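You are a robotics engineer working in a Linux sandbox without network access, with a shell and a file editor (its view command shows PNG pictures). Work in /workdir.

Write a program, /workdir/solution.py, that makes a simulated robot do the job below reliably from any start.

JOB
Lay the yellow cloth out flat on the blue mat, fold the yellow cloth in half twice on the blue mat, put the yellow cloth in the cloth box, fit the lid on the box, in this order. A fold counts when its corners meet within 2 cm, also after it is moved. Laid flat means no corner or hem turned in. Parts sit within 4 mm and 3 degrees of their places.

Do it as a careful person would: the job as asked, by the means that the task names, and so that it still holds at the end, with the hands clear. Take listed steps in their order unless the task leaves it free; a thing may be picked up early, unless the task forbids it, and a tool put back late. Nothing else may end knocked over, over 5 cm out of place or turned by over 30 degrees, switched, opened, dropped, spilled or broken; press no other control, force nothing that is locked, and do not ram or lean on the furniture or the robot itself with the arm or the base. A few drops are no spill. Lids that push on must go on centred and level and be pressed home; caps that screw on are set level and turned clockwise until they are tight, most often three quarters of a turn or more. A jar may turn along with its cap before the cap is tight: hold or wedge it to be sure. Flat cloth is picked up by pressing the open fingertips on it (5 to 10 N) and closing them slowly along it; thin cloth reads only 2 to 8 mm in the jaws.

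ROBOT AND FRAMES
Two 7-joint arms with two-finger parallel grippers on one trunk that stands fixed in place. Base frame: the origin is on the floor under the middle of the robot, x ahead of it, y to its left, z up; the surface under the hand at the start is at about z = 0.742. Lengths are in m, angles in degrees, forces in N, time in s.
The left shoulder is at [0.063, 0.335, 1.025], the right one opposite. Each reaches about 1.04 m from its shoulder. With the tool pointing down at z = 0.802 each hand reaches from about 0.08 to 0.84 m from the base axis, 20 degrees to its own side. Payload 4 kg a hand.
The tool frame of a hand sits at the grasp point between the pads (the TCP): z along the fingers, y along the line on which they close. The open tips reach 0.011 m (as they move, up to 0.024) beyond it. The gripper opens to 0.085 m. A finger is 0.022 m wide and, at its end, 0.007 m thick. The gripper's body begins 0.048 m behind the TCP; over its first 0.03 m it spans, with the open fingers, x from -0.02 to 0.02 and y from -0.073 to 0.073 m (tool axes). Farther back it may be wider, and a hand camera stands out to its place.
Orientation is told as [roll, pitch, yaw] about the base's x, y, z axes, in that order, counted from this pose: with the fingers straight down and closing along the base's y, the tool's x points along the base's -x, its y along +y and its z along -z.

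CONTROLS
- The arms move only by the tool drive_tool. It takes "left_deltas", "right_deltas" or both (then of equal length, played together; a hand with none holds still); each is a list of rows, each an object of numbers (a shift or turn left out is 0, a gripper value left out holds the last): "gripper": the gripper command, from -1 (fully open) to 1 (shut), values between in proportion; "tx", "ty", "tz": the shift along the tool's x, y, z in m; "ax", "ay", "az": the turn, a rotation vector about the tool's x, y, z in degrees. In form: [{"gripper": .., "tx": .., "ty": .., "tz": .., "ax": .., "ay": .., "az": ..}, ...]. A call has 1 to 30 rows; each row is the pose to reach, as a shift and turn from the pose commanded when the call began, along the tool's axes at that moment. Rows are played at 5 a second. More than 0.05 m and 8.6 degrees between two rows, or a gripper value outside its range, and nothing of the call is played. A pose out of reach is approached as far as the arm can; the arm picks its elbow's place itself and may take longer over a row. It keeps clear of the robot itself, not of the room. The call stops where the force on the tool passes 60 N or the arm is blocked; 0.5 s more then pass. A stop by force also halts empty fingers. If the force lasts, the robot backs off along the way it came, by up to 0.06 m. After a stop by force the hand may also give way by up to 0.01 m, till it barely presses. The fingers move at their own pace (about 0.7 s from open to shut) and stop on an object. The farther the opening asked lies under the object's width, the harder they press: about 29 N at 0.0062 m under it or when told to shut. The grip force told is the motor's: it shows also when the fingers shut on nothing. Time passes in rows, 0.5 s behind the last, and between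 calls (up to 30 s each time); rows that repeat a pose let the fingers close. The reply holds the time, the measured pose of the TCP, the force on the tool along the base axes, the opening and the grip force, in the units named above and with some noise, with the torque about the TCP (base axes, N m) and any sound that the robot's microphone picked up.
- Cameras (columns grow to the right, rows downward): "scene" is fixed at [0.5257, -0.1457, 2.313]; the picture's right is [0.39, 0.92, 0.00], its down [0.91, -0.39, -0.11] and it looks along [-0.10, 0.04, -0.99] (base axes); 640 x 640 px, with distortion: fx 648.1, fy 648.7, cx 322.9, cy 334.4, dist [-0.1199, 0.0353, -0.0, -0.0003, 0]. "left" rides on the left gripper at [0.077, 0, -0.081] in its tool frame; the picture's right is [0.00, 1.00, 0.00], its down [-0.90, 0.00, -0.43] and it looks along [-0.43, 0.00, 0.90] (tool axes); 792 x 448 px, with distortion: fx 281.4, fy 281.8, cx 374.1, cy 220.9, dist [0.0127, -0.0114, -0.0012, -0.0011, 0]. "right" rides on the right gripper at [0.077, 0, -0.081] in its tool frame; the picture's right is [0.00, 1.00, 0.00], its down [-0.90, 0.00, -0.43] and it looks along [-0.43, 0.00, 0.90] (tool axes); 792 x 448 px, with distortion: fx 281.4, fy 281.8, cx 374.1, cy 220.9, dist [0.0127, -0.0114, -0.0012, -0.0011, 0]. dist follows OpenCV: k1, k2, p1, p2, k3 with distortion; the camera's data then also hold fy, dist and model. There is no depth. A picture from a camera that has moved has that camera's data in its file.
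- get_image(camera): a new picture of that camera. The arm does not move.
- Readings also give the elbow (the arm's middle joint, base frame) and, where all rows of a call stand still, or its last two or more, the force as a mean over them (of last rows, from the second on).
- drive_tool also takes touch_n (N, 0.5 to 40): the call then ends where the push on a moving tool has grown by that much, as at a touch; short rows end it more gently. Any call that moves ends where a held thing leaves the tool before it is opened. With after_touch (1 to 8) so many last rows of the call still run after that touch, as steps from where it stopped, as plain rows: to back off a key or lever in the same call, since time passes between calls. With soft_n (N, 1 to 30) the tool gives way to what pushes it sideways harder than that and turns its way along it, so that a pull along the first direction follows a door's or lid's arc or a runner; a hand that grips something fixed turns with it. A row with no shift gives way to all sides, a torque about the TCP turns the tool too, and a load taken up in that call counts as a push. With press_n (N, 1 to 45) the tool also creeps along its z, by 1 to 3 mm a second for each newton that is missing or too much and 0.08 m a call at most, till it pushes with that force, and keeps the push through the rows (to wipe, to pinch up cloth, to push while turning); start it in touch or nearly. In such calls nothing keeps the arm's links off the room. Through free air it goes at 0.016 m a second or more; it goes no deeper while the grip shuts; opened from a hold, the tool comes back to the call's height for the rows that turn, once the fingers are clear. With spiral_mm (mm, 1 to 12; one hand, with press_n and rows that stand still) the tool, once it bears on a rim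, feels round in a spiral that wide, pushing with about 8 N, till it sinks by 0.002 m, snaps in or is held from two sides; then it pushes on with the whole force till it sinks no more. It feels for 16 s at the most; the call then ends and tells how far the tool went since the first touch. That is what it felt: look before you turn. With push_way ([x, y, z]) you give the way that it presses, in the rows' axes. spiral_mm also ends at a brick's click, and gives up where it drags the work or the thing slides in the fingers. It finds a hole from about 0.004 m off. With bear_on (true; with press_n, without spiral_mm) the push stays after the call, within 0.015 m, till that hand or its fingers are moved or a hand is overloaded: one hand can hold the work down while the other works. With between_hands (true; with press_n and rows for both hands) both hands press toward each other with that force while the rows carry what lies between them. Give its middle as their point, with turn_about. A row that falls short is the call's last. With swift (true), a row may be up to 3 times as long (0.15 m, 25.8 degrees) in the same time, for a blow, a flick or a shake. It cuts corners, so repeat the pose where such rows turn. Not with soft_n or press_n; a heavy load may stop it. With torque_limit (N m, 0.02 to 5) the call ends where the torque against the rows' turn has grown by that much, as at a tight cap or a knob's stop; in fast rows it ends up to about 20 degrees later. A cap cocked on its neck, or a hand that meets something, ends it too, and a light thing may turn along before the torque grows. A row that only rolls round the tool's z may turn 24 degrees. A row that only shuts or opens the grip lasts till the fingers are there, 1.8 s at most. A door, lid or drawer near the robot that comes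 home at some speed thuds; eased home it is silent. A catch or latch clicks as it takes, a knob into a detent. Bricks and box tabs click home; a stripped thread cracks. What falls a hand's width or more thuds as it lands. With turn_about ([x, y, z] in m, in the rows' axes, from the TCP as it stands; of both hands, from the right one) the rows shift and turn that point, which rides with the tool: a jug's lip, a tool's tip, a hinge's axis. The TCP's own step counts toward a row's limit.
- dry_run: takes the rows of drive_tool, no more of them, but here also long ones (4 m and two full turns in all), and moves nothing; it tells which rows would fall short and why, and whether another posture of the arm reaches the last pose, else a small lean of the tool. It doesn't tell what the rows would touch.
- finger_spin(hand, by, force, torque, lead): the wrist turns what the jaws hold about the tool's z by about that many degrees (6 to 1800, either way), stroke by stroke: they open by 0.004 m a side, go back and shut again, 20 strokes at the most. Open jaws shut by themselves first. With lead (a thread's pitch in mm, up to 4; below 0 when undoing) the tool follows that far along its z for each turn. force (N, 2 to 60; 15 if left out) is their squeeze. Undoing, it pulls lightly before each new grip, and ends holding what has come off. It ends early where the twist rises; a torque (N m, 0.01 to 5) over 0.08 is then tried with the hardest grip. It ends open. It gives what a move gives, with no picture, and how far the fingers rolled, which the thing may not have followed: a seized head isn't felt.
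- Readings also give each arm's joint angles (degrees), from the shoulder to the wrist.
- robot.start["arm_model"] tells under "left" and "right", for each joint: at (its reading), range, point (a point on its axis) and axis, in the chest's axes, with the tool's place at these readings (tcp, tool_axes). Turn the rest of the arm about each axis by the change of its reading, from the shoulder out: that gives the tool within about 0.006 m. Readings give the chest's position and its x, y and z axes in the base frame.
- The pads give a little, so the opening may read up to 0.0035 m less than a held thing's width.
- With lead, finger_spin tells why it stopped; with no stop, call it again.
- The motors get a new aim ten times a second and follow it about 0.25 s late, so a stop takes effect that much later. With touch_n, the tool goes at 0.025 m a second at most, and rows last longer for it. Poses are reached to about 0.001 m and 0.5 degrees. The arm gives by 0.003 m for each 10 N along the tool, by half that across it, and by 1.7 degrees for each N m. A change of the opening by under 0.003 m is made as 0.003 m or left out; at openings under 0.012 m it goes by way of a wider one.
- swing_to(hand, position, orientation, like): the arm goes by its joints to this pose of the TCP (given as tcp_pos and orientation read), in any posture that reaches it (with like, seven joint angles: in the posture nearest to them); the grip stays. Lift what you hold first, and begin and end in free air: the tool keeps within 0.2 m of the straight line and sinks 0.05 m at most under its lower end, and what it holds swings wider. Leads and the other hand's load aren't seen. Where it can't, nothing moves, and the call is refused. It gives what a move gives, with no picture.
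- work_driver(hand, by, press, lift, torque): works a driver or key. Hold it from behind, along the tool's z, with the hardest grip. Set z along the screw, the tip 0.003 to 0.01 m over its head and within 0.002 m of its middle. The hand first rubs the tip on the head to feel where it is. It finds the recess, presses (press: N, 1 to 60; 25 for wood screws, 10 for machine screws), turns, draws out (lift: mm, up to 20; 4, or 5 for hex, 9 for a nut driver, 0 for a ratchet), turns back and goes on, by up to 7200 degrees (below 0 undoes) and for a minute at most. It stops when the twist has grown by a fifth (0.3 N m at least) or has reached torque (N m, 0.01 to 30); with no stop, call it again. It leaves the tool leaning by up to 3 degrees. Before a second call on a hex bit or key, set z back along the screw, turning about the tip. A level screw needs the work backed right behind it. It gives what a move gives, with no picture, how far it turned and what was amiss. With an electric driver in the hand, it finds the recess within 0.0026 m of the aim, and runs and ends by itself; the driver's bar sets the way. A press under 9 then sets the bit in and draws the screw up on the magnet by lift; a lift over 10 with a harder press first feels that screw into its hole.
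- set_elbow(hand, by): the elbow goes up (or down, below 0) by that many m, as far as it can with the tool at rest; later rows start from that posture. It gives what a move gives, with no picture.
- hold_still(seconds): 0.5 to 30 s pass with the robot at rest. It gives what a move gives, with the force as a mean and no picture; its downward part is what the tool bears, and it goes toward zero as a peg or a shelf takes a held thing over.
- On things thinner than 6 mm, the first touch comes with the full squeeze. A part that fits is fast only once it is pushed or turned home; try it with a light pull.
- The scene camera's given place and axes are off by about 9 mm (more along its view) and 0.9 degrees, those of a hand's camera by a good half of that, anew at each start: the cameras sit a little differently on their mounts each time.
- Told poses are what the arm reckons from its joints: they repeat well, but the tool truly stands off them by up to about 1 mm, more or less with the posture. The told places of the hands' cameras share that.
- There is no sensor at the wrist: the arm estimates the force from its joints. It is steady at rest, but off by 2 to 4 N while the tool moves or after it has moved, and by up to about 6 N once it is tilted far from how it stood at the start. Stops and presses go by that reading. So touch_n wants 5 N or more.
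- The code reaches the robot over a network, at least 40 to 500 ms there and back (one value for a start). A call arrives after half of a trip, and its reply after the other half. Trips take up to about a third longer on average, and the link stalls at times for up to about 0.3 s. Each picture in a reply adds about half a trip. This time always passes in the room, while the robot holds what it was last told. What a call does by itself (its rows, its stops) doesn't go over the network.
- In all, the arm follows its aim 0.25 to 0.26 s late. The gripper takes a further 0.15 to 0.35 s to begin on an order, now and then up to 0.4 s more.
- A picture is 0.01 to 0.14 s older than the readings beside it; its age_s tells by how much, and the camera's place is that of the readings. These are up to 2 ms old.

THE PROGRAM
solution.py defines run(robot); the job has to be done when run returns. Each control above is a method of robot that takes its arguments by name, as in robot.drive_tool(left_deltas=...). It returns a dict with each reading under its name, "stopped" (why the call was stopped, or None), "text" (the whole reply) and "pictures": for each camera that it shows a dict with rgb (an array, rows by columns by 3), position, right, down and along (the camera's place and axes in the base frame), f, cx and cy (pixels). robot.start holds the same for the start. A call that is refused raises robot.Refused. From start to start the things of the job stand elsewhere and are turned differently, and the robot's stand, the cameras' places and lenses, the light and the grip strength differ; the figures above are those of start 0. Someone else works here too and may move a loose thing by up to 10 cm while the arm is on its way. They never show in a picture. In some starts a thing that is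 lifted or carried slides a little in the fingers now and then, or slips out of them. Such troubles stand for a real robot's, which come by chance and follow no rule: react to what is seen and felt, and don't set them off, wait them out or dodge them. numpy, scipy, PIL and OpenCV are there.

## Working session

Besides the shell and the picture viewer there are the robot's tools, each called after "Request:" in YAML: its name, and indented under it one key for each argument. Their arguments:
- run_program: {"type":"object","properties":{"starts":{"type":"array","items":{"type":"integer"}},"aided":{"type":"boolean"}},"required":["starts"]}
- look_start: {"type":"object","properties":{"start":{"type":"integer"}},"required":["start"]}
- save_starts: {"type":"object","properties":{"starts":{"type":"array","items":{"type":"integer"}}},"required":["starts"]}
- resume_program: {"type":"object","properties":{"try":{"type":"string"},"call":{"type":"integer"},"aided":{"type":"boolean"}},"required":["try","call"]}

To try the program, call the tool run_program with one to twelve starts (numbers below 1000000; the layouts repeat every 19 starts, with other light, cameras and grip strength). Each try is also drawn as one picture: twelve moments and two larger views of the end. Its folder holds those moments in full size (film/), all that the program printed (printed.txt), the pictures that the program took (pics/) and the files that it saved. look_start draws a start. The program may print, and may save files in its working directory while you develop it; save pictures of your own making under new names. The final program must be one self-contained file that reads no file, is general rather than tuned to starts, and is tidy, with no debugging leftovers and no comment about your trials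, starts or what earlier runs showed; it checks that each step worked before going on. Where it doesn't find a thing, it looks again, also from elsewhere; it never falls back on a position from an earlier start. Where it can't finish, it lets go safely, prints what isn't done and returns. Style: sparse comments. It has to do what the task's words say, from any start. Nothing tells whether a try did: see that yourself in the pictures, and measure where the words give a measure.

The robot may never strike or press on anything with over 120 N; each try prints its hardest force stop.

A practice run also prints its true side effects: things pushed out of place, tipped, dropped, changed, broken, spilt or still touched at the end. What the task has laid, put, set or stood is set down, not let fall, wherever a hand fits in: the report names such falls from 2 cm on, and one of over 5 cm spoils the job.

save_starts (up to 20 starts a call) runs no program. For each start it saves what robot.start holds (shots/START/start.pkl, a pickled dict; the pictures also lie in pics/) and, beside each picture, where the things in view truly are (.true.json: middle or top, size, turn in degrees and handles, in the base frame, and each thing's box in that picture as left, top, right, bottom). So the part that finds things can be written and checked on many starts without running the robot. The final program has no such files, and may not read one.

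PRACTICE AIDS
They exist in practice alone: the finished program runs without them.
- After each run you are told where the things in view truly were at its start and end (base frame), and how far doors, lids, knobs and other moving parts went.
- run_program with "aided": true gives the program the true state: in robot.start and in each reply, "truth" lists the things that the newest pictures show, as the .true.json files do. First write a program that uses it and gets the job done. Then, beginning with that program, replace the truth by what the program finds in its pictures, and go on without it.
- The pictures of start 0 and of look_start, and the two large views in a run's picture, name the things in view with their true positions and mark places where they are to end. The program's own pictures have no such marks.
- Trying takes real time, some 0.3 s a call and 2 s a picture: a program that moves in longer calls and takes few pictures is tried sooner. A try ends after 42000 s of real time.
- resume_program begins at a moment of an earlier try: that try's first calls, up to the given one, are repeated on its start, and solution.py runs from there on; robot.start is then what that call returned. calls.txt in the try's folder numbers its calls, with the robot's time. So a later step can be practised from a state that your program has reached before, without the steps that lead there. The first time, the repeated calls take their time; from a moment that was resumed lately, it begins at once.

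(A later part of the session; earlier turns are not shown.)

View /tmp/a.png

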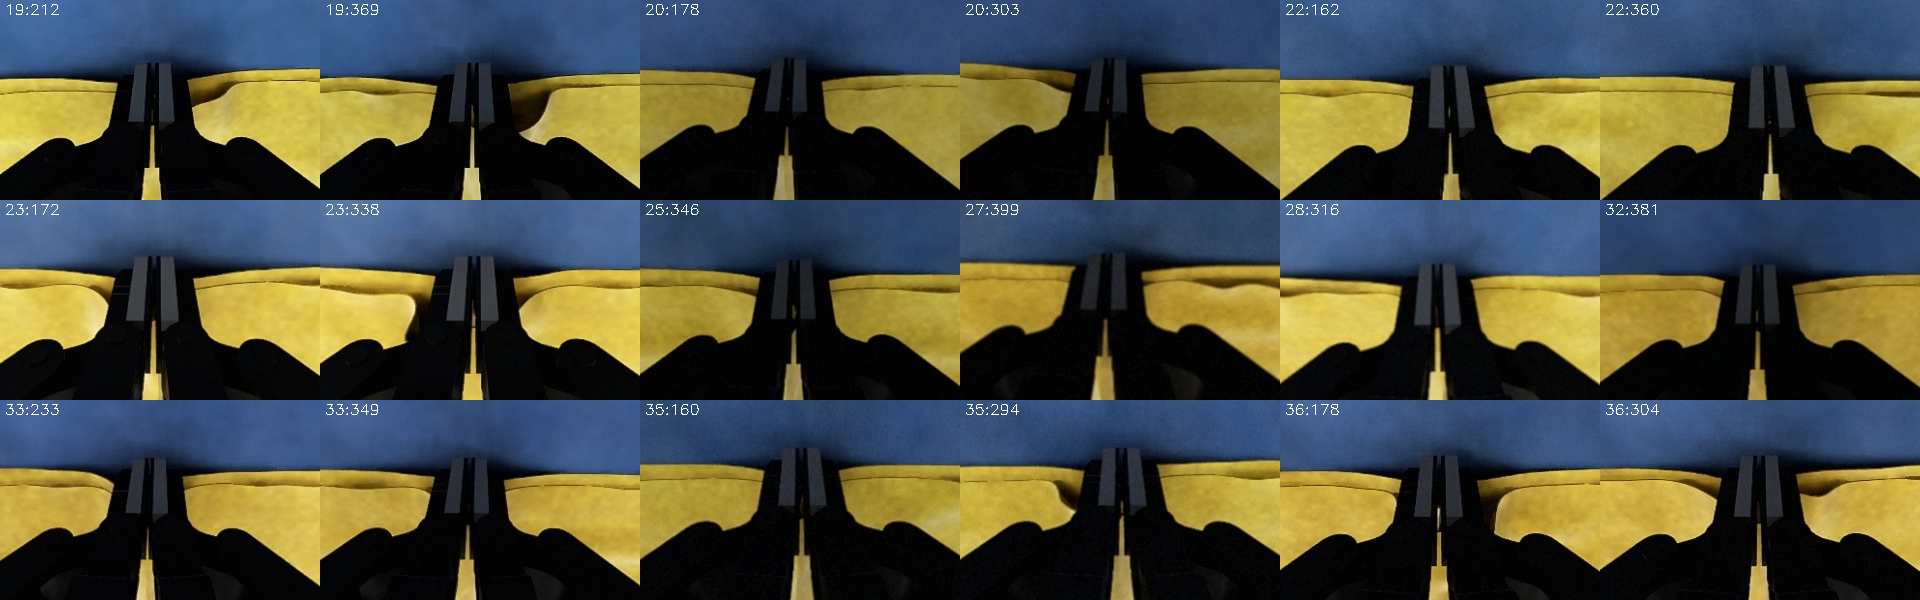

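```bash
cd /workdir; wc -l src/*.py; cat src/f_fold.py
```

```text
  541 src/a_base.py
  123 src/b_shape.py
  113 src/c_job.py
  192 src/d_cloth.py
   88 src/dbg.py
  175 src/e_spread.py
  149 src/f_fold.py
  157 src/g_lid.py
   49 src/z_run.py
 1587 total

    # ------------------------------------------------------------ folding

    def edge_under(self, hand, xy, out, length=CLOTH):
        """The middle of a straight edge, as it is seen from close by."""
        shape, axes = Shape([self.look(hand)]), np.array([out, across(out)])
        local = (shape.outline - xy) @ axes.T
        beside = local[abs(local[:, 0] + 0.035) < 0.025, 1]
        parts = local[(abs(local) < [0.025, 0.04]).all(1), 0], beside[abs(beside - length / 2) < 0.025], beside[abs(beside + length / 2) < 0.025]
        dbg_map("edge", self, shape.views, [xy], [shape.outline]); dbg("edge", hand, [round(float(np.median(p)), 4) if len(p) else None for p in parts])  #DBG
        if min(map(len, parts)) < 6:
            raise Trouble("the cloth is no longer where it was seen")
        hem, one_end, other_end = map(np.median, parts)
        return xy + np.array([hem + shape.grid.cell / 2, (one_end + other_end) / 2]) @ axes

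    def pinch_ridge(self):
        """Pinch up a ridge from one hand to the other."""
        empty = HANDS
        for press in (0.0022, 0.0026, 0.003):
            empty = self.pinch_here(empty, press, relief=RELIEF)
            if not empty:
                snap(self, "pinch")  #DBG
                return
            self.move(**{h: [spot(z=0.035), spot(grip=PINCH)] for h in empty})
        raise Trouble("the cloth could not be pinched")

    def fold(self, centre, way, path, lean=0):
        """Lift the ridge till both halves hang from it, and lay them down together along way, the right hand leaning ahead."""
        start = dict(self.arms.at)
        span = start["left"][:2] - start["right"][:2]
        turn = wrap(bearing(across(way)) - bearing(span), 360)
        axes, (end, low) = turn_z(turn)[:2, :2], path[-1]

        def at(ahead, z, grip=0):
            leans = {"left": 0, "right": lean * way * np.interp(ahead - end, (-0.2, -0.035, 0.008, 0.027), (0, 1, 1, 0))}
            return {h: spot(centre + ahead * way + SIDE[h] * axes @ span / 2, z, s[3] + turn, grip, axes @ s[4:6] + leans[h])
                    for h, s in start.items()}

        self.move_pair([{h: spot(z=z) for h in HANDS} for z in (0.14, 0.15, 0.16, 0.17, 0.185, 0.185)], 0.015)
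        tr(self, "up")  #DBG
        self.move_pair([at(path[0][0], 0.19)] * 5, 0.02)
        tr(self, "hang")  #DBG
        self.move_pair([at(*point) for point in path], 0.015)
        tr(self, "down")  #DBG
        self.held = {}
        self.move_pair([at(end + 0.012, low + lean / 8000, 0.03), at(end + 0.027, low, 0.06), at(end + 0.05, low, 0.06), at(end + 0.05, 0.07, 0.06)], 0.01)

    def fold_once(self, slab):
        """Halve the cloth and leave it askew, so that the arms pass each other at the second fold."""
        outs = {h: heading(slab.yaw + 90 * SIDE[h]) for h in HANDS}
        edges = {h: slab.centre + out * slab.size[1] / 2 for h, out in outs.items()}
        self.travel({h: spot(edges[h] - FROM_HEM * outs[h], 0.09, slab.yaw + 90 * SIDE[h], PINCH, (0, 0)) for h in HANDS})
        self.move(**{h: spot(self.edge_under(h, edges[h], outs[h]) - FROM_HEM * outs[h], 0.04) for h in HANDS})
        self.pinch_ridge()
        centre = np.array([max(-0.04, self.frame.from_base([0.43, 0, 0])[0]), self.middle + 0.01])
        askew = np.clip(self.bearing_from_shoulder("left", centre + [0.02, 0.14]) + 40, 10, 35)
        _A[0] = askew  #DBG
        self.fold(centre, heading(askew), FIRST_LAY)

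    def strips_under(self, xy, inward):
        """The open edge near xy, and how wide a strip of the lower layer shows in its right, middle and left part."""
        edges, depths, shadow = hem_shadows(self.look("right"), xy - 0.15 * across(inward), xy + 0.15 * across(inward), inward, 0.001)
        if abs(np.median(edges) - 0.01) > 0.02:
            raise Trouble("the cloth is no longer where it was seen")
        shadow = shadow * (depths < 0.0225)
        strips = depths[np.arange(len(depths)), shadow.argmax(1)] * (shadow.max(1) > 0.04)
        dbg("STRIP", np.round(edges[::14] * 1000).astype(int), np.round(np.median(strips.reshape(3, -1), 1) * 1000, 1), "".join("%x" % min(15, round(s * 1000)) if s else "." for s in strips))  #DBG
        return xy + np.median(edges) * inward, np.median(strips.reshape(3, -1), 1)

    def draw_back(self, hem, out, strokes):
        """Hands pin the crease with one finger and draw the upper layer toward it with the other.

        Between fingers so close together the lower layer does not buckle along."""
        self.travel({h: spot(hem + 0.1435 * out + 0.118 * SIDE[h] * across(out), 0.05, bearing(out) + 90 * SIDE[h], 0.034, (0, 0)) for h in HANDS}, 0.05)
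        self.touch(HANDS)
        dbg("STROKES", {h[0]: round(float(s) * 1000, 1) for h, s in strokes.items()})  #DBG
        self.slide_fingers({h: 0.034 - stroke for h, stroke in strokes.items()}, 0.002, out)

    def bare_strip(self, hem, out):
        """Draw the upper layer back till an even strip of the lower one shows. Returns the open edge and the strip's width."""
        for attempt in range(8):
            self.travel({"right": spot(hem + 0.02 * out, 0.05, bearing(out), PINCH, -14 * out), "left": spot()}, 0.05)
            hem, (right, middle, left) = self.strips_under(hem, out)
            tr(self, "drag")  #DBG
            if middle > STRIP - 0.0012 and (abs(left - right) < 0.0035 or max(left, right) > STRIP + 0.004):
                return hem, middle
            wanted = max(STRIP, left, right)
            lack = {h: wanted - strip if strip or attempt else 0.01 for h, strip in zip(HANDS, (left, right))}
            self.draw_back(hem, out, {h: max(s, 0.0032) if s > min(0.0011, lack[OTHER[h]] - 0.0001) else 0.0 for h, s in lack.items()})
        raise Trouble("the lower layer does not show")

    def fold_again(self, slab):
        """Fold across the first crease. At the open edge a strip of the lower layer is bared and pinched; the upper layer rides on it."""
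        out = heading(slab.yaw)
        _A[0] = slab.yaw; self.lean = 40 - getattr(self, "lean", 40 * (_N[0] % 2)); dbg("GRIP 9 lean", self.lean)  #DBG
        hem, strip = self.bare_strip(slab.centre - out * slab.size[0] / 2, out)
        crease, depth = hem + CLOTH / 2 * out, np.clip(strip - 0.0035, 0.004, 0.006)
        self.travel({"left": spot(crease - FROM_HEM * out, 0.08, slab.yaw + 180, PINCH, 4 * out)}, 0.05)
        hem, crease = self.edge_under("right", hem, -out), self.edge_under("left", crease, out)
        self.move(0.025, left=spot(crease - FROM_HEM * out, 0.025), right=spot(hem + (depth - FINGER / 2) * out, 0.016, tilt=2 * out))
        self.pinch_ridge()
        self.move(0.015, left=spot(self.arms.at["left"][:2] - (strip - depth) * out, 0.06), right=spot(z=0.06))
        self.fold((hem + crease) / 2 - 0.01 * (out + across(out)), -across(out), SECOND_LAY, self.lean)

    def layers_meet(self, slab):
        """Whether the hems that show at the open corner of the folded cloth lie close together."""
        corner = slab.corners()[1]
        self.park("left")
        self.travel({"right": spot(corner + 0.012 * heading(slab.yaw - 45), 0.07, slab.yaw - 45, 0.015, (0, 0))})
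        view, steps = self.look("right"), []
        for along, inward in permutations([heading(slab.yaw), heading(slab.yaw - 90)]):
            _, depths, shadow = hem_shadows(view, corner + 0.01 * along, corner + 0.11 * along, inward, 0.005)
            steps.append(np.sort((depths * (shadow > 0.035) * (depths < 0.045)).max(1))[-3])
        tr(self, "top"); dbg("STAGGER", np.round(np.array(steps) * 1000))  #DBG
        return norm(steps) < 0.0165

    def stow(self, slab):
        """Stand the second crease up between the fingers and draw the cloth over the rim, so that its layers never hang apart."""
        body = heading(slab.yaw + 90)
        edge = slab.centre - body * slab.size[1] / 2
        self.measure_box()
        self.travel({"right": spot(edge + 0.03 * body, 0.09, slab.yaw - 180, 0.046, (0, 0))})
        seen = Shape([self.look("right")]).hem_near(edge)
        if norm(seen.xy - edge) > 0.008:
            raise Trouble("the cloth is no longer where it was seen")
        self.move(0.03, right=spot(seen.xy + 0.013 * body, 0.05, tilt=-3 * body))
        if self.pinch_here(["right"], 0.003, body, RELIEF):
            raise Trouble("the cloth could not be pinched")
        snap(self, "gather")  #DBG
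        box, body = self.box, heading(self.box.yaw + 90)
        for path in (((0.19, 0.035),), ((0.15, 0.085), (0.06, 0.085), (-0.025, 0.06), (-0.075, 0.02))):
            self.move(0.015, right=[spot(z=0.035)] + [spot(box.centre + way * body, z, box.yaw - 180, None, (0, 0)) for way, z in path])
            self.check_holds()
            tr(self, "drawn")  #DBG
        self.release(0.03)
        tr(self, "released")  #DBG
        _A[0] = 0  #DBG

    def cloth_in_box(self):
        """Whether the cloth lies in the box, still folded."""
        self.measure_box()
        try:
            shape = Shape([self.look("right")], 0.007)
        except Trouble:
            return False
        dbg_shape(self, shape, "boxed")  #DBG
        slab = shape.rectangle()
        return (self.box.distance(shape.outline).max() < 0 and abs(slab.size - CLOTH / 2).max() < 0.018 and shape.misfit(slab) < 0.027
                and self.layers_meet(slab))
```

```bash
cd /workdir; cat src/c_job.py src/d_cloth.py src/z_run.py
```

```text
# ---------------------------------------------------------------- the job

LID_PARK = np.array([-0.08, 0.43])
KNOB_HEIGHT, KNOB_GRIP = 0.038, 0.017
FROM_HEM, PINCH, RELIEF, STRIP = 0.016, 0.041, 0.004, 0.008
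FAR_HEM = 0.135
STEPS = ("laying the cloth flat", "the first fold", "the second fold", "putting the cloth in the box", "fitting the lid")

# How the hands lay a fold down: ahead and z. They drag it till its lowest layer has no slack.
FIRST_LAY = ((-0.16, 0.17), (-0.12, 0.148), (-0.03, 0.08), (0.02, 0.035), (0.065, 0.012))
SECOND_LAY = ((-0.165, 0.17), (-0.105, 0.157), (-0.015, 0.1), (0.04, 0.055), (0.075, 0.024), (0.11, 0.012))

# A pinch at a corner. inset: from the corner to the fingers. carry: the yaw at which the cloth leads to the other hand.
Hold = namedtuple("Hold", "yaw tilt inset carry cost")


class Job:
    def __init__(self, robot):
        self.robot, self.frame = robot, Frame()
        self.arms = Arms(robot, self.frame)
        self.mounts = {camera: np.zeros(6) for camera in ("scene",) + HANDS}
        self.lid = self.box = None
        self.lid_sag = 0.0
        self.held = {}
        self.done = 0

    def look(self, camera):
        picture = self.robot.get_image(camera=camera)["pictures"][camera]
        return View(picture, self.frame, self.mounts[camera], camera if camera in HANDS else None)

    def bearing_from_shoulder(self, hand, xy):
        return bearing(xy - self.frame.from_base(self.arms.shoulder[hand])[:2])

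    def easy_yaw(self, hand, xy, spare=25):
        """A yaw near zero that the wrist takes over xy."""
        side = SIDE[hand]
        return side * max(0.0, side * self.bearing_from_shoulder(hand, xy) + spare)

    def move(self, step=0.045, **paths):
        self.arms.move(paths, step)

    def rise(self, hand, z=0.11):
        return spot(z=max(z, self.arms.at[hand][2]))

    def travel(self, goals, z=0.09):
        """Take hands through free air to new places, one after the other where they would come close."""
        arms = self.arms
        start = {h: np.where(np.arange(7) == 2, max(z, at[2]), at) for h, at in arms.at.items()}
        end = {h: np.where(np.isnan(goals[h]), start[h], goals[h]) if h in goals else start[h] for h in HANDS}
        plans = [[start, end]] + [[start, {**start, h: end[h]}, end] for h in HANDS]
        plan = max(plans, key=lambda stages: min(0.03, *(arms.clearance({h: a[h] + u * (b[h] - a[h]) for h in HANDS})
                                                         for a, b in zip(stages, stages[1:]) for u in np.linspace(0.1, 0.9, 9))))
        self.move(**{h: [stage[h] for stage in plan] for h in goals})

    def viewpoint(self, hand, xy, z=0.3):
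        return spot(xy, z, self.easy_yaw(hand, np.array(xy), 10), OPEN, (0, 0))

    def park(self, hand):
        self.travel({hand: self.viewpoint(hand, (-0.1, 0.43 * SIDE[hand]))})

    # ------------------------------------------------------------ getting ready

    def get_ready(self):
        arms = self.arms
        with suppress(Trouble):
            self.move(**{h: spot(self.frame.from_base(arms.shoulder[h] + [0.32, -0.02 * SIDE[h], 0]), 0.31, grip=OPEN) for h in HANDS})
        for hand in HANDS:
            arms.swing_home(hand)
        views = [self.look(h) for h in HANDS]
        self.find_mat(views)
        self.find_box_and_lid()
        views += self.calibrate()
        self.refine_mat(views)

    def find_mat(self, views):
        mat = locate_mat(views) or locate_mat(views + [self.look("scene")])
        if mat is None:
            raise Trouble("the mat is not in sight")
        self.frame.shift(mat.centre, mat.yaw)
        self.refine_mat(views)

    def refine_mat(self, views):
        mat = Slab((0, 0), 0, MAT, 0, 0)
        if fit_slabs([(mat, views, blueness, 0.08)])[0] > 0.4:
            self.frame.shift(mat.centre, mat.yaw)
            for slab in filter(None, (self.lid, self.box)):
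                slab.centre, slab.yaw = (slab.centre - mat.centre) @ turn_z(mat.yaw)[:2, :2], slab.yaw - mat.yaw
        self.arms.adopt()
        dbg("mat", self.frame.origin, bearing(self.frame.axes[:, 0]), _T.get("blue mat"))  #DBG

    def find_box_and_lid(self):
        self.move(**{h: spot((-0.06, 0.3 * SIDE[h]), 0.33, self.easy_yaw(h, np.array([-0.06, 0.3 * SIDE[h]])), OPEN, (0, 0)) for h in HANDS})
        views = [self.look(h) for h in HANDS]
        self.lid = locate_lid(views)
        self.box = self.lid and locate_box(views, self.lid)
        if not self.box:
            raise Trouble("the box or its lid is not in sight")

    def calibrate(self):
        """Measure how the hand cameras sit, on the lid and on the box."""
        slabs = {"left": self.lid, "right": self.box}
        views = {h: [] for h in HANDS}
        for turn, z, aside in ((175, 0.27, 0), (100, 0.22, 0), (25, 0.27, 0.1), (25, 0.27, -0.1)):
            self.move(**{h: spot(s.centre + [0, aside], z, self.easy_yaw(h, s.centre, turn)) for h, s in slabs.items()})
            for h in HANDS:
                views[h].append(self.look(h))
        for h, slab in slabs.items():
            quality = fit_slabs([(slab, views[h], whiteness, 0.15)], [self.mounts[h]])
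            dbg("calib", h, quality, self.mounts[h], slab.centre, slab.yaw, slab.size)  #DBG
        dbg_truth(self.frame, "box lid"); dbg_truth(self.frame, "cloth box"); dbg_state(self)  #DBG
        return views["left"] + views["right"]

    # ------------------------------------------------------------ handling cloth

    @property
    def middle(self):
        """The y at which the cloth is laid: halfway between box and lid."""
        return (self.box.corners()[:, 1].max() + LID_PARK[1] - LID / 2) / 2

    def survey(self):
        for x, apart in ((-0.09, 0.15), (-0.09, 0.18), (-0.05, 0.34)):
            places = {h: self.viewpoint(h, (x, self.middle + apart * SIDE[h]), 0.33) for h in HANDS}
            with suppress(Trouble):
                self.travel(places)
                for hand in filter(self.arms.awkward, HANDS):
                    with suppress(self.robot.Refused):
                        dbg("SWING", hand)  #DBG
                        self.arms.swing_home(hand)
                        self.travel({hand: places[hand]})
                shape = Shape([self.look(h) for h in HANDS]); dbg_shape(self, shape, "survey"); return shape  #DBG
                return Shape([self.look(h) for h in HANDS])
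        raise Trouble("the cloth is not in sight")

    def survey_with(self, hand):
        views = []
        for y in (0.22, 0.04):
            self.travel({hand: self.viewpoint(hand, (-0.11, self.middle + SIDE[hand] * y), 0.33)})
            views.append(self.look(hand))
        shape = Shape(views[::-1]); dbg_shape(self, shape, "survey1"); return shape  #DBG
        return Shape(views)

    def holds(self, hand, corner, partner=None):
        """The pinches that close about along one of the corner's hems, the handiest first.

        partner: where the other hand holds the cloth."""
        side, inward = SIDE[hand], bearing(corner.inward)
        toward = self.bearing_from_shoulder(hand, corner.xy + 0.04 * corner.inward)
        swing = wrap(-90 * side - (inward if partner is None else bearing(partner - corner.xy)), 360)
        options = []
        for quarter, skew in product(range(4), range(-40, 41, 10)):
            turn = (side * (inward + 45 + 90 * quarter + skew - toward) + 3) % 360 - 3
            yaw, along = toward + side * turn, 45 if quarter % 2 else -45
            inset = 0.048 * heading(inward + along) + 0.026 * heading(inward - along) if corner.score >= HEM else 0.03 * corner.inward
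            xy = corner.xy + inset
            tilt = self.arms.level_tilt(hand, xy, yaw, 28) if turn < 280 and self.box.distance(xy) > 0.035 else None
            if tilt is None:
                continue
            camera = np.array([[0.1, 0.025, -0.11], [0.1, -0.025, -0.11]]) @ (self.arms.leaning(tilt) @ turn_z(yaw) @ DOWN).T
            carry = side * (yaw + swing) if partner is not None else 50 + wrap(side * (yaw + swing) - 50, 360)
            twist = abs(carry - np.clip(carry, 0, 100))
            if xy[0] + camera[:, 0].max() < SIGN_X and twist < 100:
                cost = 2 * abs(skew) + norm(tilt) + twist + 0.6 * abs(carry - (90 if partner is not None else 45))
                options.append(Hold(yaw, tilt, inset, side * carry, cost))
        return sorted(options, key=lambda hold: hold.cost)

    def two_holds(self, corners):
        """The handiest pinches, by hand, that leave each other room; None if there are none."""
        pairs = product(*(self.holds(h, corners[h], corners[OTHER[h]].xy)[:14] for h in HANDS))
        for pair in sorted(pairs, key=lambda pair: pair[0].cost + pair[1].cost):
            holds = dict(zip(HANDS, pair))
            if self.arms.clearance({h: self.over(corners[h], holds[h]) for h in HANDS}) > 0.005:
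                return holds
        return None

    @staticmethod
    def over(corner, hold, z=0.09, grip=OPEN):
        return spot(corner.xy + hold.inset, z, hold.yaw, grip, hold.tilt)

    def touch(self, hands):
        self.move(0.02, **{h: spot(z=min(0.014, self.arms.at[h][2])) for h in hands})
        for hand in hands:
            if not self.arms.move({hand: spot(z=-0.018)}, 0.004, touch_n=6):
                raise Trouble("the fingers did not meet the mat")

    def slide_fingers(self, widths, press, still=0, relief=0.0):
        """Open or shut the fingers slowly while their tips press on the cloth.

        still: the way to a finger that stays in place. relief: how far the tips rise for the last of the stroke."""
        paths = {}
        for h, width in widths.items():
            at = self.arms.at[h]
            first, last = max(at[6], 0.015), max(width, 0.015)
            steps = [0] * int(at[6] == 0) + list(np.linspace(first, last, 1 + round(abs(last - first) / 0.005)))
            path = [spot(at[:2] + still * (at[6] - w) / 2, grip=w,
                         z=at[2] - press + finger_shortfall(at[6]) - finger_shortfall(w) + 0.0003 * (k % 2)) for k, w in enumerate(steps)]
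            paths[h] = path + [spot(z=path[-1][2] + relief)] * (2 if relief else 0) + [spot(grip=width)]
        self.move(**paths)

    def pinch_here(self, hands, press, still=0, relief=0.0):
        """Press the open fingertips on the cloth, shut them and lift a little. Returns the hands that got nothing."""
        arms = self.arms
        self.touch(hands)
        self.held.update({h: arms.at[h][3] for h in hands})
        with suppress(Slipped):
            self.slide_fingers(dict.fromkeys(hands, 0), press, still, relief)
        dbg("SHUT", *[f"{h[0]}:{arms.width(h) * 1000:.1f}/{arms.squeeze(h):.0f}" for h in hands])  #DBG
        lift = [spot(z=0.015, grip=0), spot()]
        paths = {h: lift for h in hands}
        anew = {h: [spot(z=arms.at[h][2] + 0.001), spot(grip=0.014), spot(), spot(grip=0), spot(), *lift] for h in hands}
        for _ in range(3):
            with suppress(Slipped):
                self.move(0.01, **paths)
            dbg("GRIP", _, *[f"{h[0]}:{arms.width(h) * 1000:.1f}/{arms.squeeze(h):.0f}" for h in paths])  #DBG
            paths = {h: anew[h] for h in hands if arms.width(h) > 0.0007 and (arms.squeeze(h) < 8 or arms.width(h) > 0.006)}
            if not paths:
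                break
        empty = [h for h in hands if arms.width(h) < 0.0007]
        if empty: dbg("MISS", empty)  #DBG
        for h in empty:
            del self.held[h]
        return empty

    def corner_under(self, hand, corner):
        """The corner as it is seen from close by."""
        near = Shape([self.look(hand)])
        seen = (corner.score > SQUARE and near.square_corner(corner)
                or min(near.corners(0.04) + [near.hem_near(corner.xy)], key=lambda c: norm(c.xy - corner.xy) - 0.02 * (c.score > 0)))
        dbg_map("close", self, near.views, [seen.xy, corner.xy], [near.outline]); dbg("close", hand, corner.xy, seen.xy, round(seen.score, 2))  #DBG
        if norm(seen.xy - corner.xy) > 0.025 or seen.inward @ corner.inward < (0.5 if seen.score else 0):
            raise Trouble("the cloth is no longer where it was seen")
        return Corner(seen.xy, corner.inward, corner.score)

    def pinch(self, corners, holds):
        """Pinch up the top layer at these corners."""
        for attempt in range(3):
            self.travel({h: self.over(c, holds[h]) for h, c in corners.items()})
            corners = {h: self.corner_under(h, c) for h, c in corners.items()}
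            self.move(0.03, **{h: self.over(c, holds[h], 0.05, PINCH + 0.004 * attempt) for h, c in corners.items()})
            empty = self.pinch_here(corners, 0.0025 + 0.0007 * attempt)
            self.held.update({h: holds[h].carry for h in corners if h not in empty})
            if not empty:
                return
            corners = {h: Corner(corners[h].xy, corners[h].inward, 0.5) for h in empty}
        raise Trouble("the cloth could not be pinched")

    def check_holds(self):
        for hand in self.held:
            if self.arms.width(hand) < 0.0004:
                raise Trouble(f"the {hand} hand has lost the cloth")

    def release(self, width):
        """Set the pinched cloth down and draw the pleat out with the opening fingers."""
        hands = list(self.held)
        self.touch(hands)
        self.slide_fingers(dict.fromkeys(hands, width), 0.0018)
        self.held = {}
        self.move(0.02, **{h: spot(z=0.06) for h in hands})

    def unhand(self, hands):
        self.held = {h: yaw for h, yaw in self.held.items() if h not in hands}
        self.move(0.025, **{h: [spot(grip=max(0.055, self.arms.at[h][6])), spot(), self.rise(h, 0.08)] for h in hands})

    def holding(self, hand, x, aside, z, lean=0):
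        """A waypoint on the hand's own side at which the held cloth leads toward the other hand."""
        side, xy = SIDE[hand], np.array([x, self.middle + SIDE[hand] * aside])
        return spot(xy, z, side * np.clip(side * self.held[hand], side * self.easy_yaw(hand, xy, 0), 100), None, (0, side * lean))

    def pair(self, x, z, gap):
        return {h: self.holding(h, x, gap / 2, z, np.clip(300 * (0.27 - gap), 0, 25)) for h in HANDS}

    def move_pair(self, waypoints, step=0.03, **options):
        self.arms.move({h: [w[h] for w in waypoints] for h in HANDS}, step, **options)
        self.check_holds()

    def gap(self):
        return norm(self.arms.tip("left") - self.arms.tip("right"))

    def trail(self, hand):
        """Hang the cloth from one hand and draw it out along the mat."""
        path = ((-0.02, -0.06, max(0.3, self.arms.at[hand][2])), (0.07, -0.19, 0.45), (0.06, -0.17, 0.44),
                (-0.04, 0.0, 0.29), (-0.135, 0.16, 0.11), (-0.17, 0.22, 0.025), (-0.17, 0.22, 0.015))
        self.move(0.03, **{hand: [self.rise(hand)] + [self.holding(hand, *point) for point in path]})
        self.check_holds()

    def let_go(self):
        """Bring whatever cloth the hands still hold down on the mat, and open them."""
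        arms = self.arms
        for most in (2, 1, 1):
            with suppress(Trouble):
                held = [h for h in self.held if 0.0003 < arms.width(h) < 0.02][:most]
                self.held = {h: self.held[h] for h in held}
                for h in set(HANDS) - set(held):
                    self.open_hand(h, 0.055)
                    self.move(**{h: self.rise(h, 0.07)})
                astray = any(arms.at[h][2] > 0.06 or arms.at[h][0] < TABLE_EDGE + 0.045 for h in held)
                if astray and len(held) == 1:
                    self.park(OTHER[held[0]])
                    self.trail(held[0])
                elif astray:
                    shift = [-0.05, self.middle] - np.mean([arms.at[h][:2] for h in held], 0)
                    self.move(0.025, **{h: [spot(arms.at[h][:2] + shift), spot(z=0.04)] for h in held})
                break
        self.unhand(HANDS)

    # ------------------------------------------------------------ all steps in order

    def pack_cloth(self):
        """Go on from whatever state the cloth is seen in, till it lies folded in the box."""
        folds = 0
        for _ in range(16):
            shape = self.survey()
            folds = next((n for n in (folds, folds - 1) if n > 0 and shape.folded(n)), 0)
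            if not shape.folded(folds) or folds == 2 and not self.layers_meet(shape.rectangle()):
                self.done = folds = 0
                shape = self.spread(shape)
            self.done = folds + 1
            dbg("STEP", STEPS[self.done])  #DBG
            try:
                (self.fold_once, self.fold_again, self.stow)[folds](shape.rectangle())
            except Trouble as trouble:
                dbg("TROUBLE", trouble)  #DBG
                self.let_go()
            if folds == 2 and self.cloth_in_box():
                self.done = 4
                return
            folds = min(folds + 1, 2)
        raise Trouble("the cloth does not stay folded")

    def work(self):
        self.get_ready()
        self.carry_lid(LID_PARK)
        self.pack_cloth()
        self.fit_lid()
        self.done = 5

    def withdraw(self):
        for step in (self.let_go, lambda: self.park("left"), lambda: self.park("right")):
            with suppress(Trouble, self.robot.Refused):
                step()


def run(robot):
    robot = DbgRobot(robot)  #DBG
    job = Job(robot)
    try:
        job.work()
    except (Trouble, robot.Refused) as trouble:
        print(f"Not done: {', '.join(STEPS[job.done:])} ({trouble}).")
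    except Exception:  #DBG
        dbg(_tb.format_exc()); print(_tb.format_exc()[-60:]); return  #DBG
    job.withdraw()
    job.look("right"); dbg("END", job.done); dbg_truth(job.frame, "box lid"); dbg_truth(job.frame, "cloth box")  #DBG
```

```bash
cd /workdir; cat src/b_shape.py src/e_spread.py
```

```text
SQUARE, HEM = 0.68, 0.6


def is_yellow(rgb):
    return yellowness(rgb) > 0.08


def hem_shadows(view, start, end, inward, z):
    """For each centimetre along an edge of the cloth: how far inward of this line the edge lies,
    a row of depths inward of the edge, and how much of a hem's thin shadow shows at each."""
    offsets, count = np.arange(-0.02, 0.06, 0.0005), round(norm(end - start) / 0.01)
    places = np.linspace(start, end, 10 * count)[:, None] + offsets[:, None] * inward
    rgb = view.sample(at_height(places, z))[0].reshape(count, 10, -1, 3).mean(1)
    yellow = rgb[..., 0] - rgb[..., 2]
    edges = offsets[np.argmax(yellow > 0.6 * np.percentile(yellow, 75, axis=1, keepdims=True), 1)]
    depths, red = offsets - edges[:, None], rgb[..., 0] / (np.median(rgb[:, -40:, :1], 1) + 1)
    return edges, depths, cv2.morphologyEx(red, cv2.MORPH_BLACKHAT, np.ones((1, 9))) * (depths > 0.0015)


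class Corner:
    """A tip of the outline: its place, the way into the cloth, and how square it is."""

    def __init__(self, xy, inward, score):
        self.xy, self.inward, self.score = xy, inward, score


class Shape:
    """The cloth's outline on the mat."""

    def __init__(self, views, z=0.002):
        self.views = views
        self.grid = Grid((TABLE_EDGE - 0.004, -0.56), (0.28, 0.52), 0.002)
        share = self.grid.share(views, is_yellow, z)
        mask = cv2.morphologyEx((np.nan_to_num(share) > 0.99).astype(np.uint8), cv2.MORPH_CLOSE, np.ones((3, 3)))
        contours = cv2.findContours(mask, cv2.RETR_EXTERNAL, cv2.CHAIN_APPROX_NONE)[0]
        contour = max(contours, key=cv2.contourArea, default=None)
        if contour is None or cv2.contourArea(contour) * self.grid.cell ** 2 < 0.002:
            raise Trouble("the cloth is not in sight")
        self.mask = cv2.drawContours(np.zeros_like(mask), [contour], 0, 1, -1).astype(np.float32)
        self.outline = self.grid.place(contour[:, 0, ::-1])
        self.cover = self.mask.sum() * self.grid.cell ** 2 / CLOTH ** 2
        self.centre = self.grid.xy[self.mask > 0].mean(0)
        self.loose = np.maximum(self.mask, np.nan_to_num(share, nan=1) > 0).astype(np.float32)

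    def sample(self, layer, points):
        cells = ((points - self.grid.low) / self.grid.cell)[..., ::-1].astype(np.float32)
        return cv2.remap(layer, cells.reshape(len(cells), -1, 2), None, cv2.INTER_LINEAR).reshape(cells.shape[:-1])

    def corners(self, radius=0.06):
        """The tips of the outline, the squarest first."""
        angles = np.arange(0, 360, 4)
        fan = heading(angles).T[:, None] * np.linspace(0.012, radius, 8)[:, None]
        cover, loose = (self.sample(m, self.outline[:, None, None] + fan).mean(-1) for m in (self.mask, self.loose))
        off = abs(wrap(angles[:, None] - angles, 360))
        wedge, flanks = off < 45, (off > 45) & (off < 90)
        score = cover @ (wedge / wedge.sum(0)) - loose @ ((off > 45) / flanks.sum(0))
        best = score.max(1) * (self.outline[:, 0] > TABLE_EDGE + 0.007)
        found = []
        for i in np.argsort(-best):
            if best[i] > 0.2 and all(norm(self.outline[i] - c.xy) > 0.05 for c in found):
                found.append(Corner(self.outline[i], unit(cover[i] @ heading(angles).T), float(best[i])))
        return found

    def hem_near(self, xy):
        """The point of the outline nearest to xy."""
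        point = self.outline[np.argmin(norm(self.outline - xy))]
        around = heading(np.arange(0, 360, 10)).T
        return Corner(point, unit(self.sample(self.mask, point + 0.02 * around[None])[0] @ around), 0.0)

    def hem_ends(self, corner):
        """Where the two hems beside a corner cease to run straight, as if there were corners."""
        loop = np.roll(self.outline, -np.argmin(norm(self.outline - corner.xy)), 0)
        for path in (loop, loop[::-1]):
            for k in range(20, len(path)):
                way = unit(path[k] - corner.xy)
                if abs((path[:k] - corner.xy) @ across(way)).max() > 0.014 or unit(path[k] - path[k - 12]) @ way < 0.85:
                    break
            yield Corner(path[k - 8], unit(across(way) * np.sign(corner.inward @ across(way)) - way), HEM)

    def square_corner(self, corner):
        """Where the two hems beside a square corner meet; None if they are not about there."""
        hems = np.array([heading(bearing(corner.inward) + turn) for turn in (-45, 45)])
        xy = corner.xy
        for span in (0.035, 0.012):
            local = (self.outline - xy) @ hems.T
            beside = [local[(abs(local[:, k]) < span) & (abs(local[:, 1 - k] - span - 0.02) < 0.02), k] for k in (0, 1)]
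            if min(map(len, beside)) < 8:
                return None
            xy = xy + np.array([np.median(b) - self.grid.cell / 2 for b in beside]) @ hems
        return Corner(xy, corner.inward, corner.score)

    def rectangle(self):
        """The rectangle that the outline follows best, its yaw within 45 degrees of zero."""
        yaw = wrap(cv2.minAreaRect(np.float32(self.outline * 1000))[2], 90)
        axes = np.array([heading(yaw), heading(yaw + 90)])
        low, high = np.percentile(self.outline @ axes.T, [6, 94], axis=0)
        return Slab((low + high) / 2 @ axes, yaw, high - low + self.grid.cell, 0, 0)

    def misfit(self, slab):
        """How far the outline and the rim of the slab are apart at worst."""
        corners = slab.corners()
        gaps = norm(np.linspace(corners, np.roll(corners, 1, 0), 100).reshape(-1, 1, 2) - self.outline)
        return max(gaps.min(0).max(), gaps.min(1).max())

    def dog_ears(self):
        """The corners of a rectangular outline whose tips are turned in."""
        slab = self.rectangle()
        corners = [self.square_corner(c) or c for c in (Corner(xy, unit(slab.centre - xy), 1.0) for xy in slab.corners())]
        return [c for c in corners if ((self.outline - c.xy) @ c.inward).min() > 0.0077]

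    def about_folded(self, times, misfit):
        """Whether the outline is about that of the cloth lying flat and folded so many times."""
        slab = self.rectangle()
        off = slab.size - CLOTH / np.array([(1, 1), (2, 1), (2, 2)][times])
        return abs(off).max() < 0.0105 and self.misfit(slab) < misfit and self.cover * 2 ** times > 0.955 and not self.overhangs()

    def folded(self, times):
        return self.about_folded(times, 0.018) if times else self.about_folded(0, 0.014) and not self.dog_ears()

    def overhangs(self):
        return self.outline[:, 0].min() < TABLE_EDGE + 0.002

    # ------------------------------------------------------------ laying the cloth flat

    def lay(self):
        """Lift the cloth, draw it taut and drag it down over the mat.

        What comes down as a whole sheet is drawn on till the held hem is past the table's edge, where its pleat can drop out."""
        way = unit(self.arms.at["left"][:2] - self.arms.at["right"][:2])

        def aloft(gap):
            return {h: spot([-0.03, self.middle] + SIDE[h] * way * gap / 2, 0.37) for h in HANDS}

        self.move_pair([{h: self.rise(h, 0.1) for h in HANDS}, aloft(max(0.17, self.gap() - 0.01))])
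        if way[1] < 0.9:
            self.move_pair([aloft(0.34)], 0.004, touch_n=5)
        self.move_pair([self.pair(0.06, 0.37, np.clip(self.gap() - 0.01, 0.17, 0.27))])
        self.move_pair([self.pair(0.06, 0.37, 0.42)], 0.004, touch_n=5)
        gap = self.gap() - 0.005
        dbg("gap", gap, self.held); _A[0] = 0; snap(self, "taut")  #DBG
        self.move_pair([self.pair(x, z, gap) for x, z in [(0.14, 0.37)] * 4 + [(0.135, 0.31), (-0.1, 0.13)]], 0.025)
        whole = gap > 0.24 and self.covers((0.065, self.middle - 0.14), (0.105, self.middle + 0.14))
        self.move_pair([self.pair(TABLE_EDGE + (-0.035 if whole else 0.05), 0.025, gap)], 0.025)
        self.unhand(HANDS)

    def covers(self, low, high):
        share = Grid(low, high, 0.004).share([self.look(h) for h in HANDS], is_yellow)
        dbg("WHOLE", "%.2f %.2f" % (np.nanmean(share), np.isfinite(share).mean())); dbg_truth(self.frame)  #DBG
        return np.nansum(share) > 0.8 * max(np.isfinite(share).sum(), share.size / 3)

    @staticmethod
    def side_tips(shape, held):
        """Places on the sides of the drawn-out cloth, first those that stick out most."""
        distance = norm(shape.outline - held)
        aside = across(unit(shape.outline[np.argmax(distance)] - held))
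        flank = sorted(shape.outline[abs(distance - 0.26) < 0.03], key=lambda xy: xy @ aside)
        tips = [c for c in shape.corners() if 0.19 < norm(c.xy - held) < 0.35] + [shape.hem_near(xy) for xy in flank[:1] + flank[-1:]]
        return sorted(tips, key=lambda c: -abs((c.xy - held) @ aside) - 0.15 * c.score)

    def open_out(self, shape):
        """Draw the cloth out by one corner, then lay it from that corner and one of its sides."""
        options = [(c, hold) for c in shape.corners() for hold in self.holds("left", c)[:1]]
        if not options:
            return self.fetch(shape)
        corner, hold = max(options, key=lambda option: option[0].score + 2 * norm(option[0].xy - shape.centre))
        self.park("right")
        self.pinch({"left": corner}, {"left": hold})
        self.trail("left")
        self.move(left=spot(tilt=(0, 22)))
        left = self.arms.at["left"]
        for corner in self.side_tips(self.survey_with("right"), left[:2]):
            for hold in self.holds("right", corner, left[:2])[:6]:
                if self.arms.clearance({"left": left, "right": self.over(corner, hold)}) > 0:
                    dbg("pick", corner.xy, corner.score, hold)  #DBG
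                    self.pinch({"right": corner}, {"right": hold})
                    return self.lay()
        self.unhand(["left"])

    def fetch(self, shape):
        """Pinch the cloth where it is easiest to reach, also in the box, and bring it to the middle of the mat."""
        room = np.minimum(cv2.distanceTransform(shape.mask.astype(np.uint8), cv2.DIST_L2, 3) * shape.grid.cell, 0.035)
        ease = np.minimum(room, abs(self.box.distance(shape.grid.xy)) - 0.015) - 0.02 * norm(shape.grid.xy - [-0.08, self.middle])
        xy = shape.grid.xy[np.unravel_index(np.argmax(ease), ease.shape)]
        hand = "left" if xy[1] > self.middle else "right"
        self.park(OTHER[hand])
        self.travel({hand: spot(xy, 0.1, self.easy_yaw(hand, xy, 60), 0.05, (0, 0))}, 0.1)
        self.arms.move({hand: spot(z=-0.018)}, 0.004, touch_n=6)
        self.held[hand] = self.arms.at[hand][3]
        self.slide_fingers({hand: 0}, 0.003)
        self.move(0.03, **{hand: spot(z=0.36)})
        self.trail(hand)
        self.unhand([hand])

    def hem_to_lift(self, shape):
        """The ends of the best stretch of hem that begins at a square corner, and their holds; None if none shows."""
        corners = [c for c in shape.corners() if c.score > (HEM if shape.cover > 0.45 else SQUARE)]
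        pairs = list(permutations(corners, 2))
        pairs += [pair for c in corners if c.score > SQUARE for end in shape.hem_ends(c) for pair in permutations((c, end))]
        options = []
        for left, right in pairs:
            length, along = norm(left.xy - right.xy), unit(left.xy - right.xy)
            inner = across(along) * np.sign((shape.centre - left.xy) @ across(along))
            if 0.21 < length < 0.37 and along[1] > -0.3 and min(left.inward @ unit(inner - along), right.inward @ unit(inner + along)) > 0.88:
                ends = {"left": left, "right": right}
                if holds := self.two_holds(ends):
                    merit = 2 * length + sum(c.score + c.xy[0] - holds[h].cost / 600 for h, c in ends.items()) / 2
                    options.append((merit, ends, holds))
        return max(options, key=lambda option: option[0])[1:] if options else None

    @staticmethod
    def far_corners(shape):
        """The two far corners by hand, if the cloth lies in its full width and hangs over the table's edge."""
        slab = shape.rectangle()
        if shape.overhangs() and slab.size[0] > 0.22 and 0.32 < slab.size[1] < 0.39 and shape.cover * CLOTH ** 2 > 0.9 * slab.size.prod():
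            ways = {h: heading(slab.yaw + 45 * SIDE[h]) for h in HANDS}
            return {h: Corner(shape.outline[np.argmax(shape.outline @ way)], -way, 0.0) for h, way in ways.items()}
        return None

    @staticmethod
    def slack_diagonal(shape):
        """Where four square corners show, the two that lie across the shorter diagonal, by hand; else None."""
        corners = sorted([c for c in shape.corners()[:4] if c.score > 0.72], key=lambda c: bearing(c.xy - shape.centre))
        if len(corners) < 4 or shape.cover < 0.8:
            return None
        ends = min((corners[::2], corners[1::2]), key=lambda ends: norm(ends[0].xy - ends[1].xy))
        if 0.012 < CLOTH * 2 ** 0.5 - norm(ends[0].xy - ends[1].xy) < 0.09:
            return dict(zip(HANDS, sorted(ends, key=lambda c: -c.xy[1])))
        return None

    def drag(self, corners, shifts):
        """Press the shut fingertips on two corners and move them through these shifts."""
        places = {h: c.xy + 0.026 * c.inward for h, c in corners.items()}
        self.travel({h: spot(xy, 0.06, self.easy_yaw(h, xy, 10), 0, (0, 0)) for h, xy in places.items()})
        self.touch(HANDS)
        self.move(0.01, **{h: [spot(z=self.arms.at[h][2] - 0.0012)] + [spot(xy + shift) for shift in shifts[h]] + [spot()] for h, xy in places.items()})
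        self.move(0.02, **{h: spot(z=0.06) for h in HANDS})

    def stretch(self, corners):
        span = corners["left"].xy - corners["right"].xy
        self.drag(corners, {h: [SIDE[h] * unit(span) * (CLOTH * 2 ** 0.5 - norm(span)) / 2] for h in HANDS})

    def draw_in(self, corners):
        """Draw the far hem taut and on, till the whole cloth is on the mat."""
        span = corners["left"].xy - corners["right"].xy
        width = min(norm(span) + 0.025, CLOTH + 0.002)
        self.drag(corners, {h: [SIDE[h] * unit(span) * (width - norm(span)) / 2, [FAR_HEM, self.middle + SIDE[h] * width / 2] - c.xy]
                            for h, c in corners.items()})

    def brush(self, corner):
        """Sweep a turned-in tip outward, with the shut fingers just clear of the cloth, and press it flat."""
        hand = "left" if corner.xy[1] > self.middle else "right"
        start, end = (corner.xy + depth * corner.inward for depth in (0.07, 0.012))
        self.travel({hand: spot(start, 0.06, self.easy_yaw(hand, start, 10), 0, (0, 0))})
        self.touch([hand])
        self.move(0.008, **{hand: [spot(z=self.arms.at[hand][2] + 0.0015), spot(end)]})
        tr(self, "swept")  #DBG
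        self.touch([hand])
        self.move(0.02, **{hand: spot(z=0.06)})
        tr(self, "pressed")  #DBG

    def spread(self, shape):
        """Work on the cloth till it lies flat."""
        lays = stretches = 0
        for _ in range(24):
            far, diagonal = self.far_corners(shape), self.slack_diagonal(shape)
            try:
                if self.box.distance(shape.centre) < 0.03:
                    self.fetch(shape)
                elif far and stretches < 2:
                    dbg("STEP draw")  #DBG
                    stretches += 1
                    self.draw_in(far)
                elif shape.about_folded(0, 0.03) and shape.dog_ears() and stretches < 3:
                    dbg("STEP brush")  #DBG
                    stretches += 1
                    self.brush(min(shape.dog_ears(), key=lambda c: c.xy[0]))
                elif diagonal and stretches < 3:
                    dbg("STEP stretch")  #DBG
                    stretches += 1
                    self.stretch(diagonal)
                elif lays < (6 if shape.cover > 0.6 else 3) and (hem := self.hem_to_lift(shape)):
                    dbg("STEP", "hem" if min(c.score for c in hem[0].values()) == HEM else "edge", "%.0f" % (100 * norm(hem[0]["left"].xy - hem[0]["right"].xy))); dbg([c.xy for c in hem[0].values()], hem[1])  #DBG
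                    lays, stretches = lays + 1, 0
                    self.pinch(*hem)
                    self.lay()
                else:
                    dbg("STEP open")  #DBG
                    lays = stretches = 0
                    self.open_out(shape)
            except Trouble as trouble:
                dbg("TROUBLE", trouble)  #DBG
                self.let_go()
            shape = self.survey()
            if shape.folded(0):
                return shape
        raise Trouble("the cloth does not lie flat")
```

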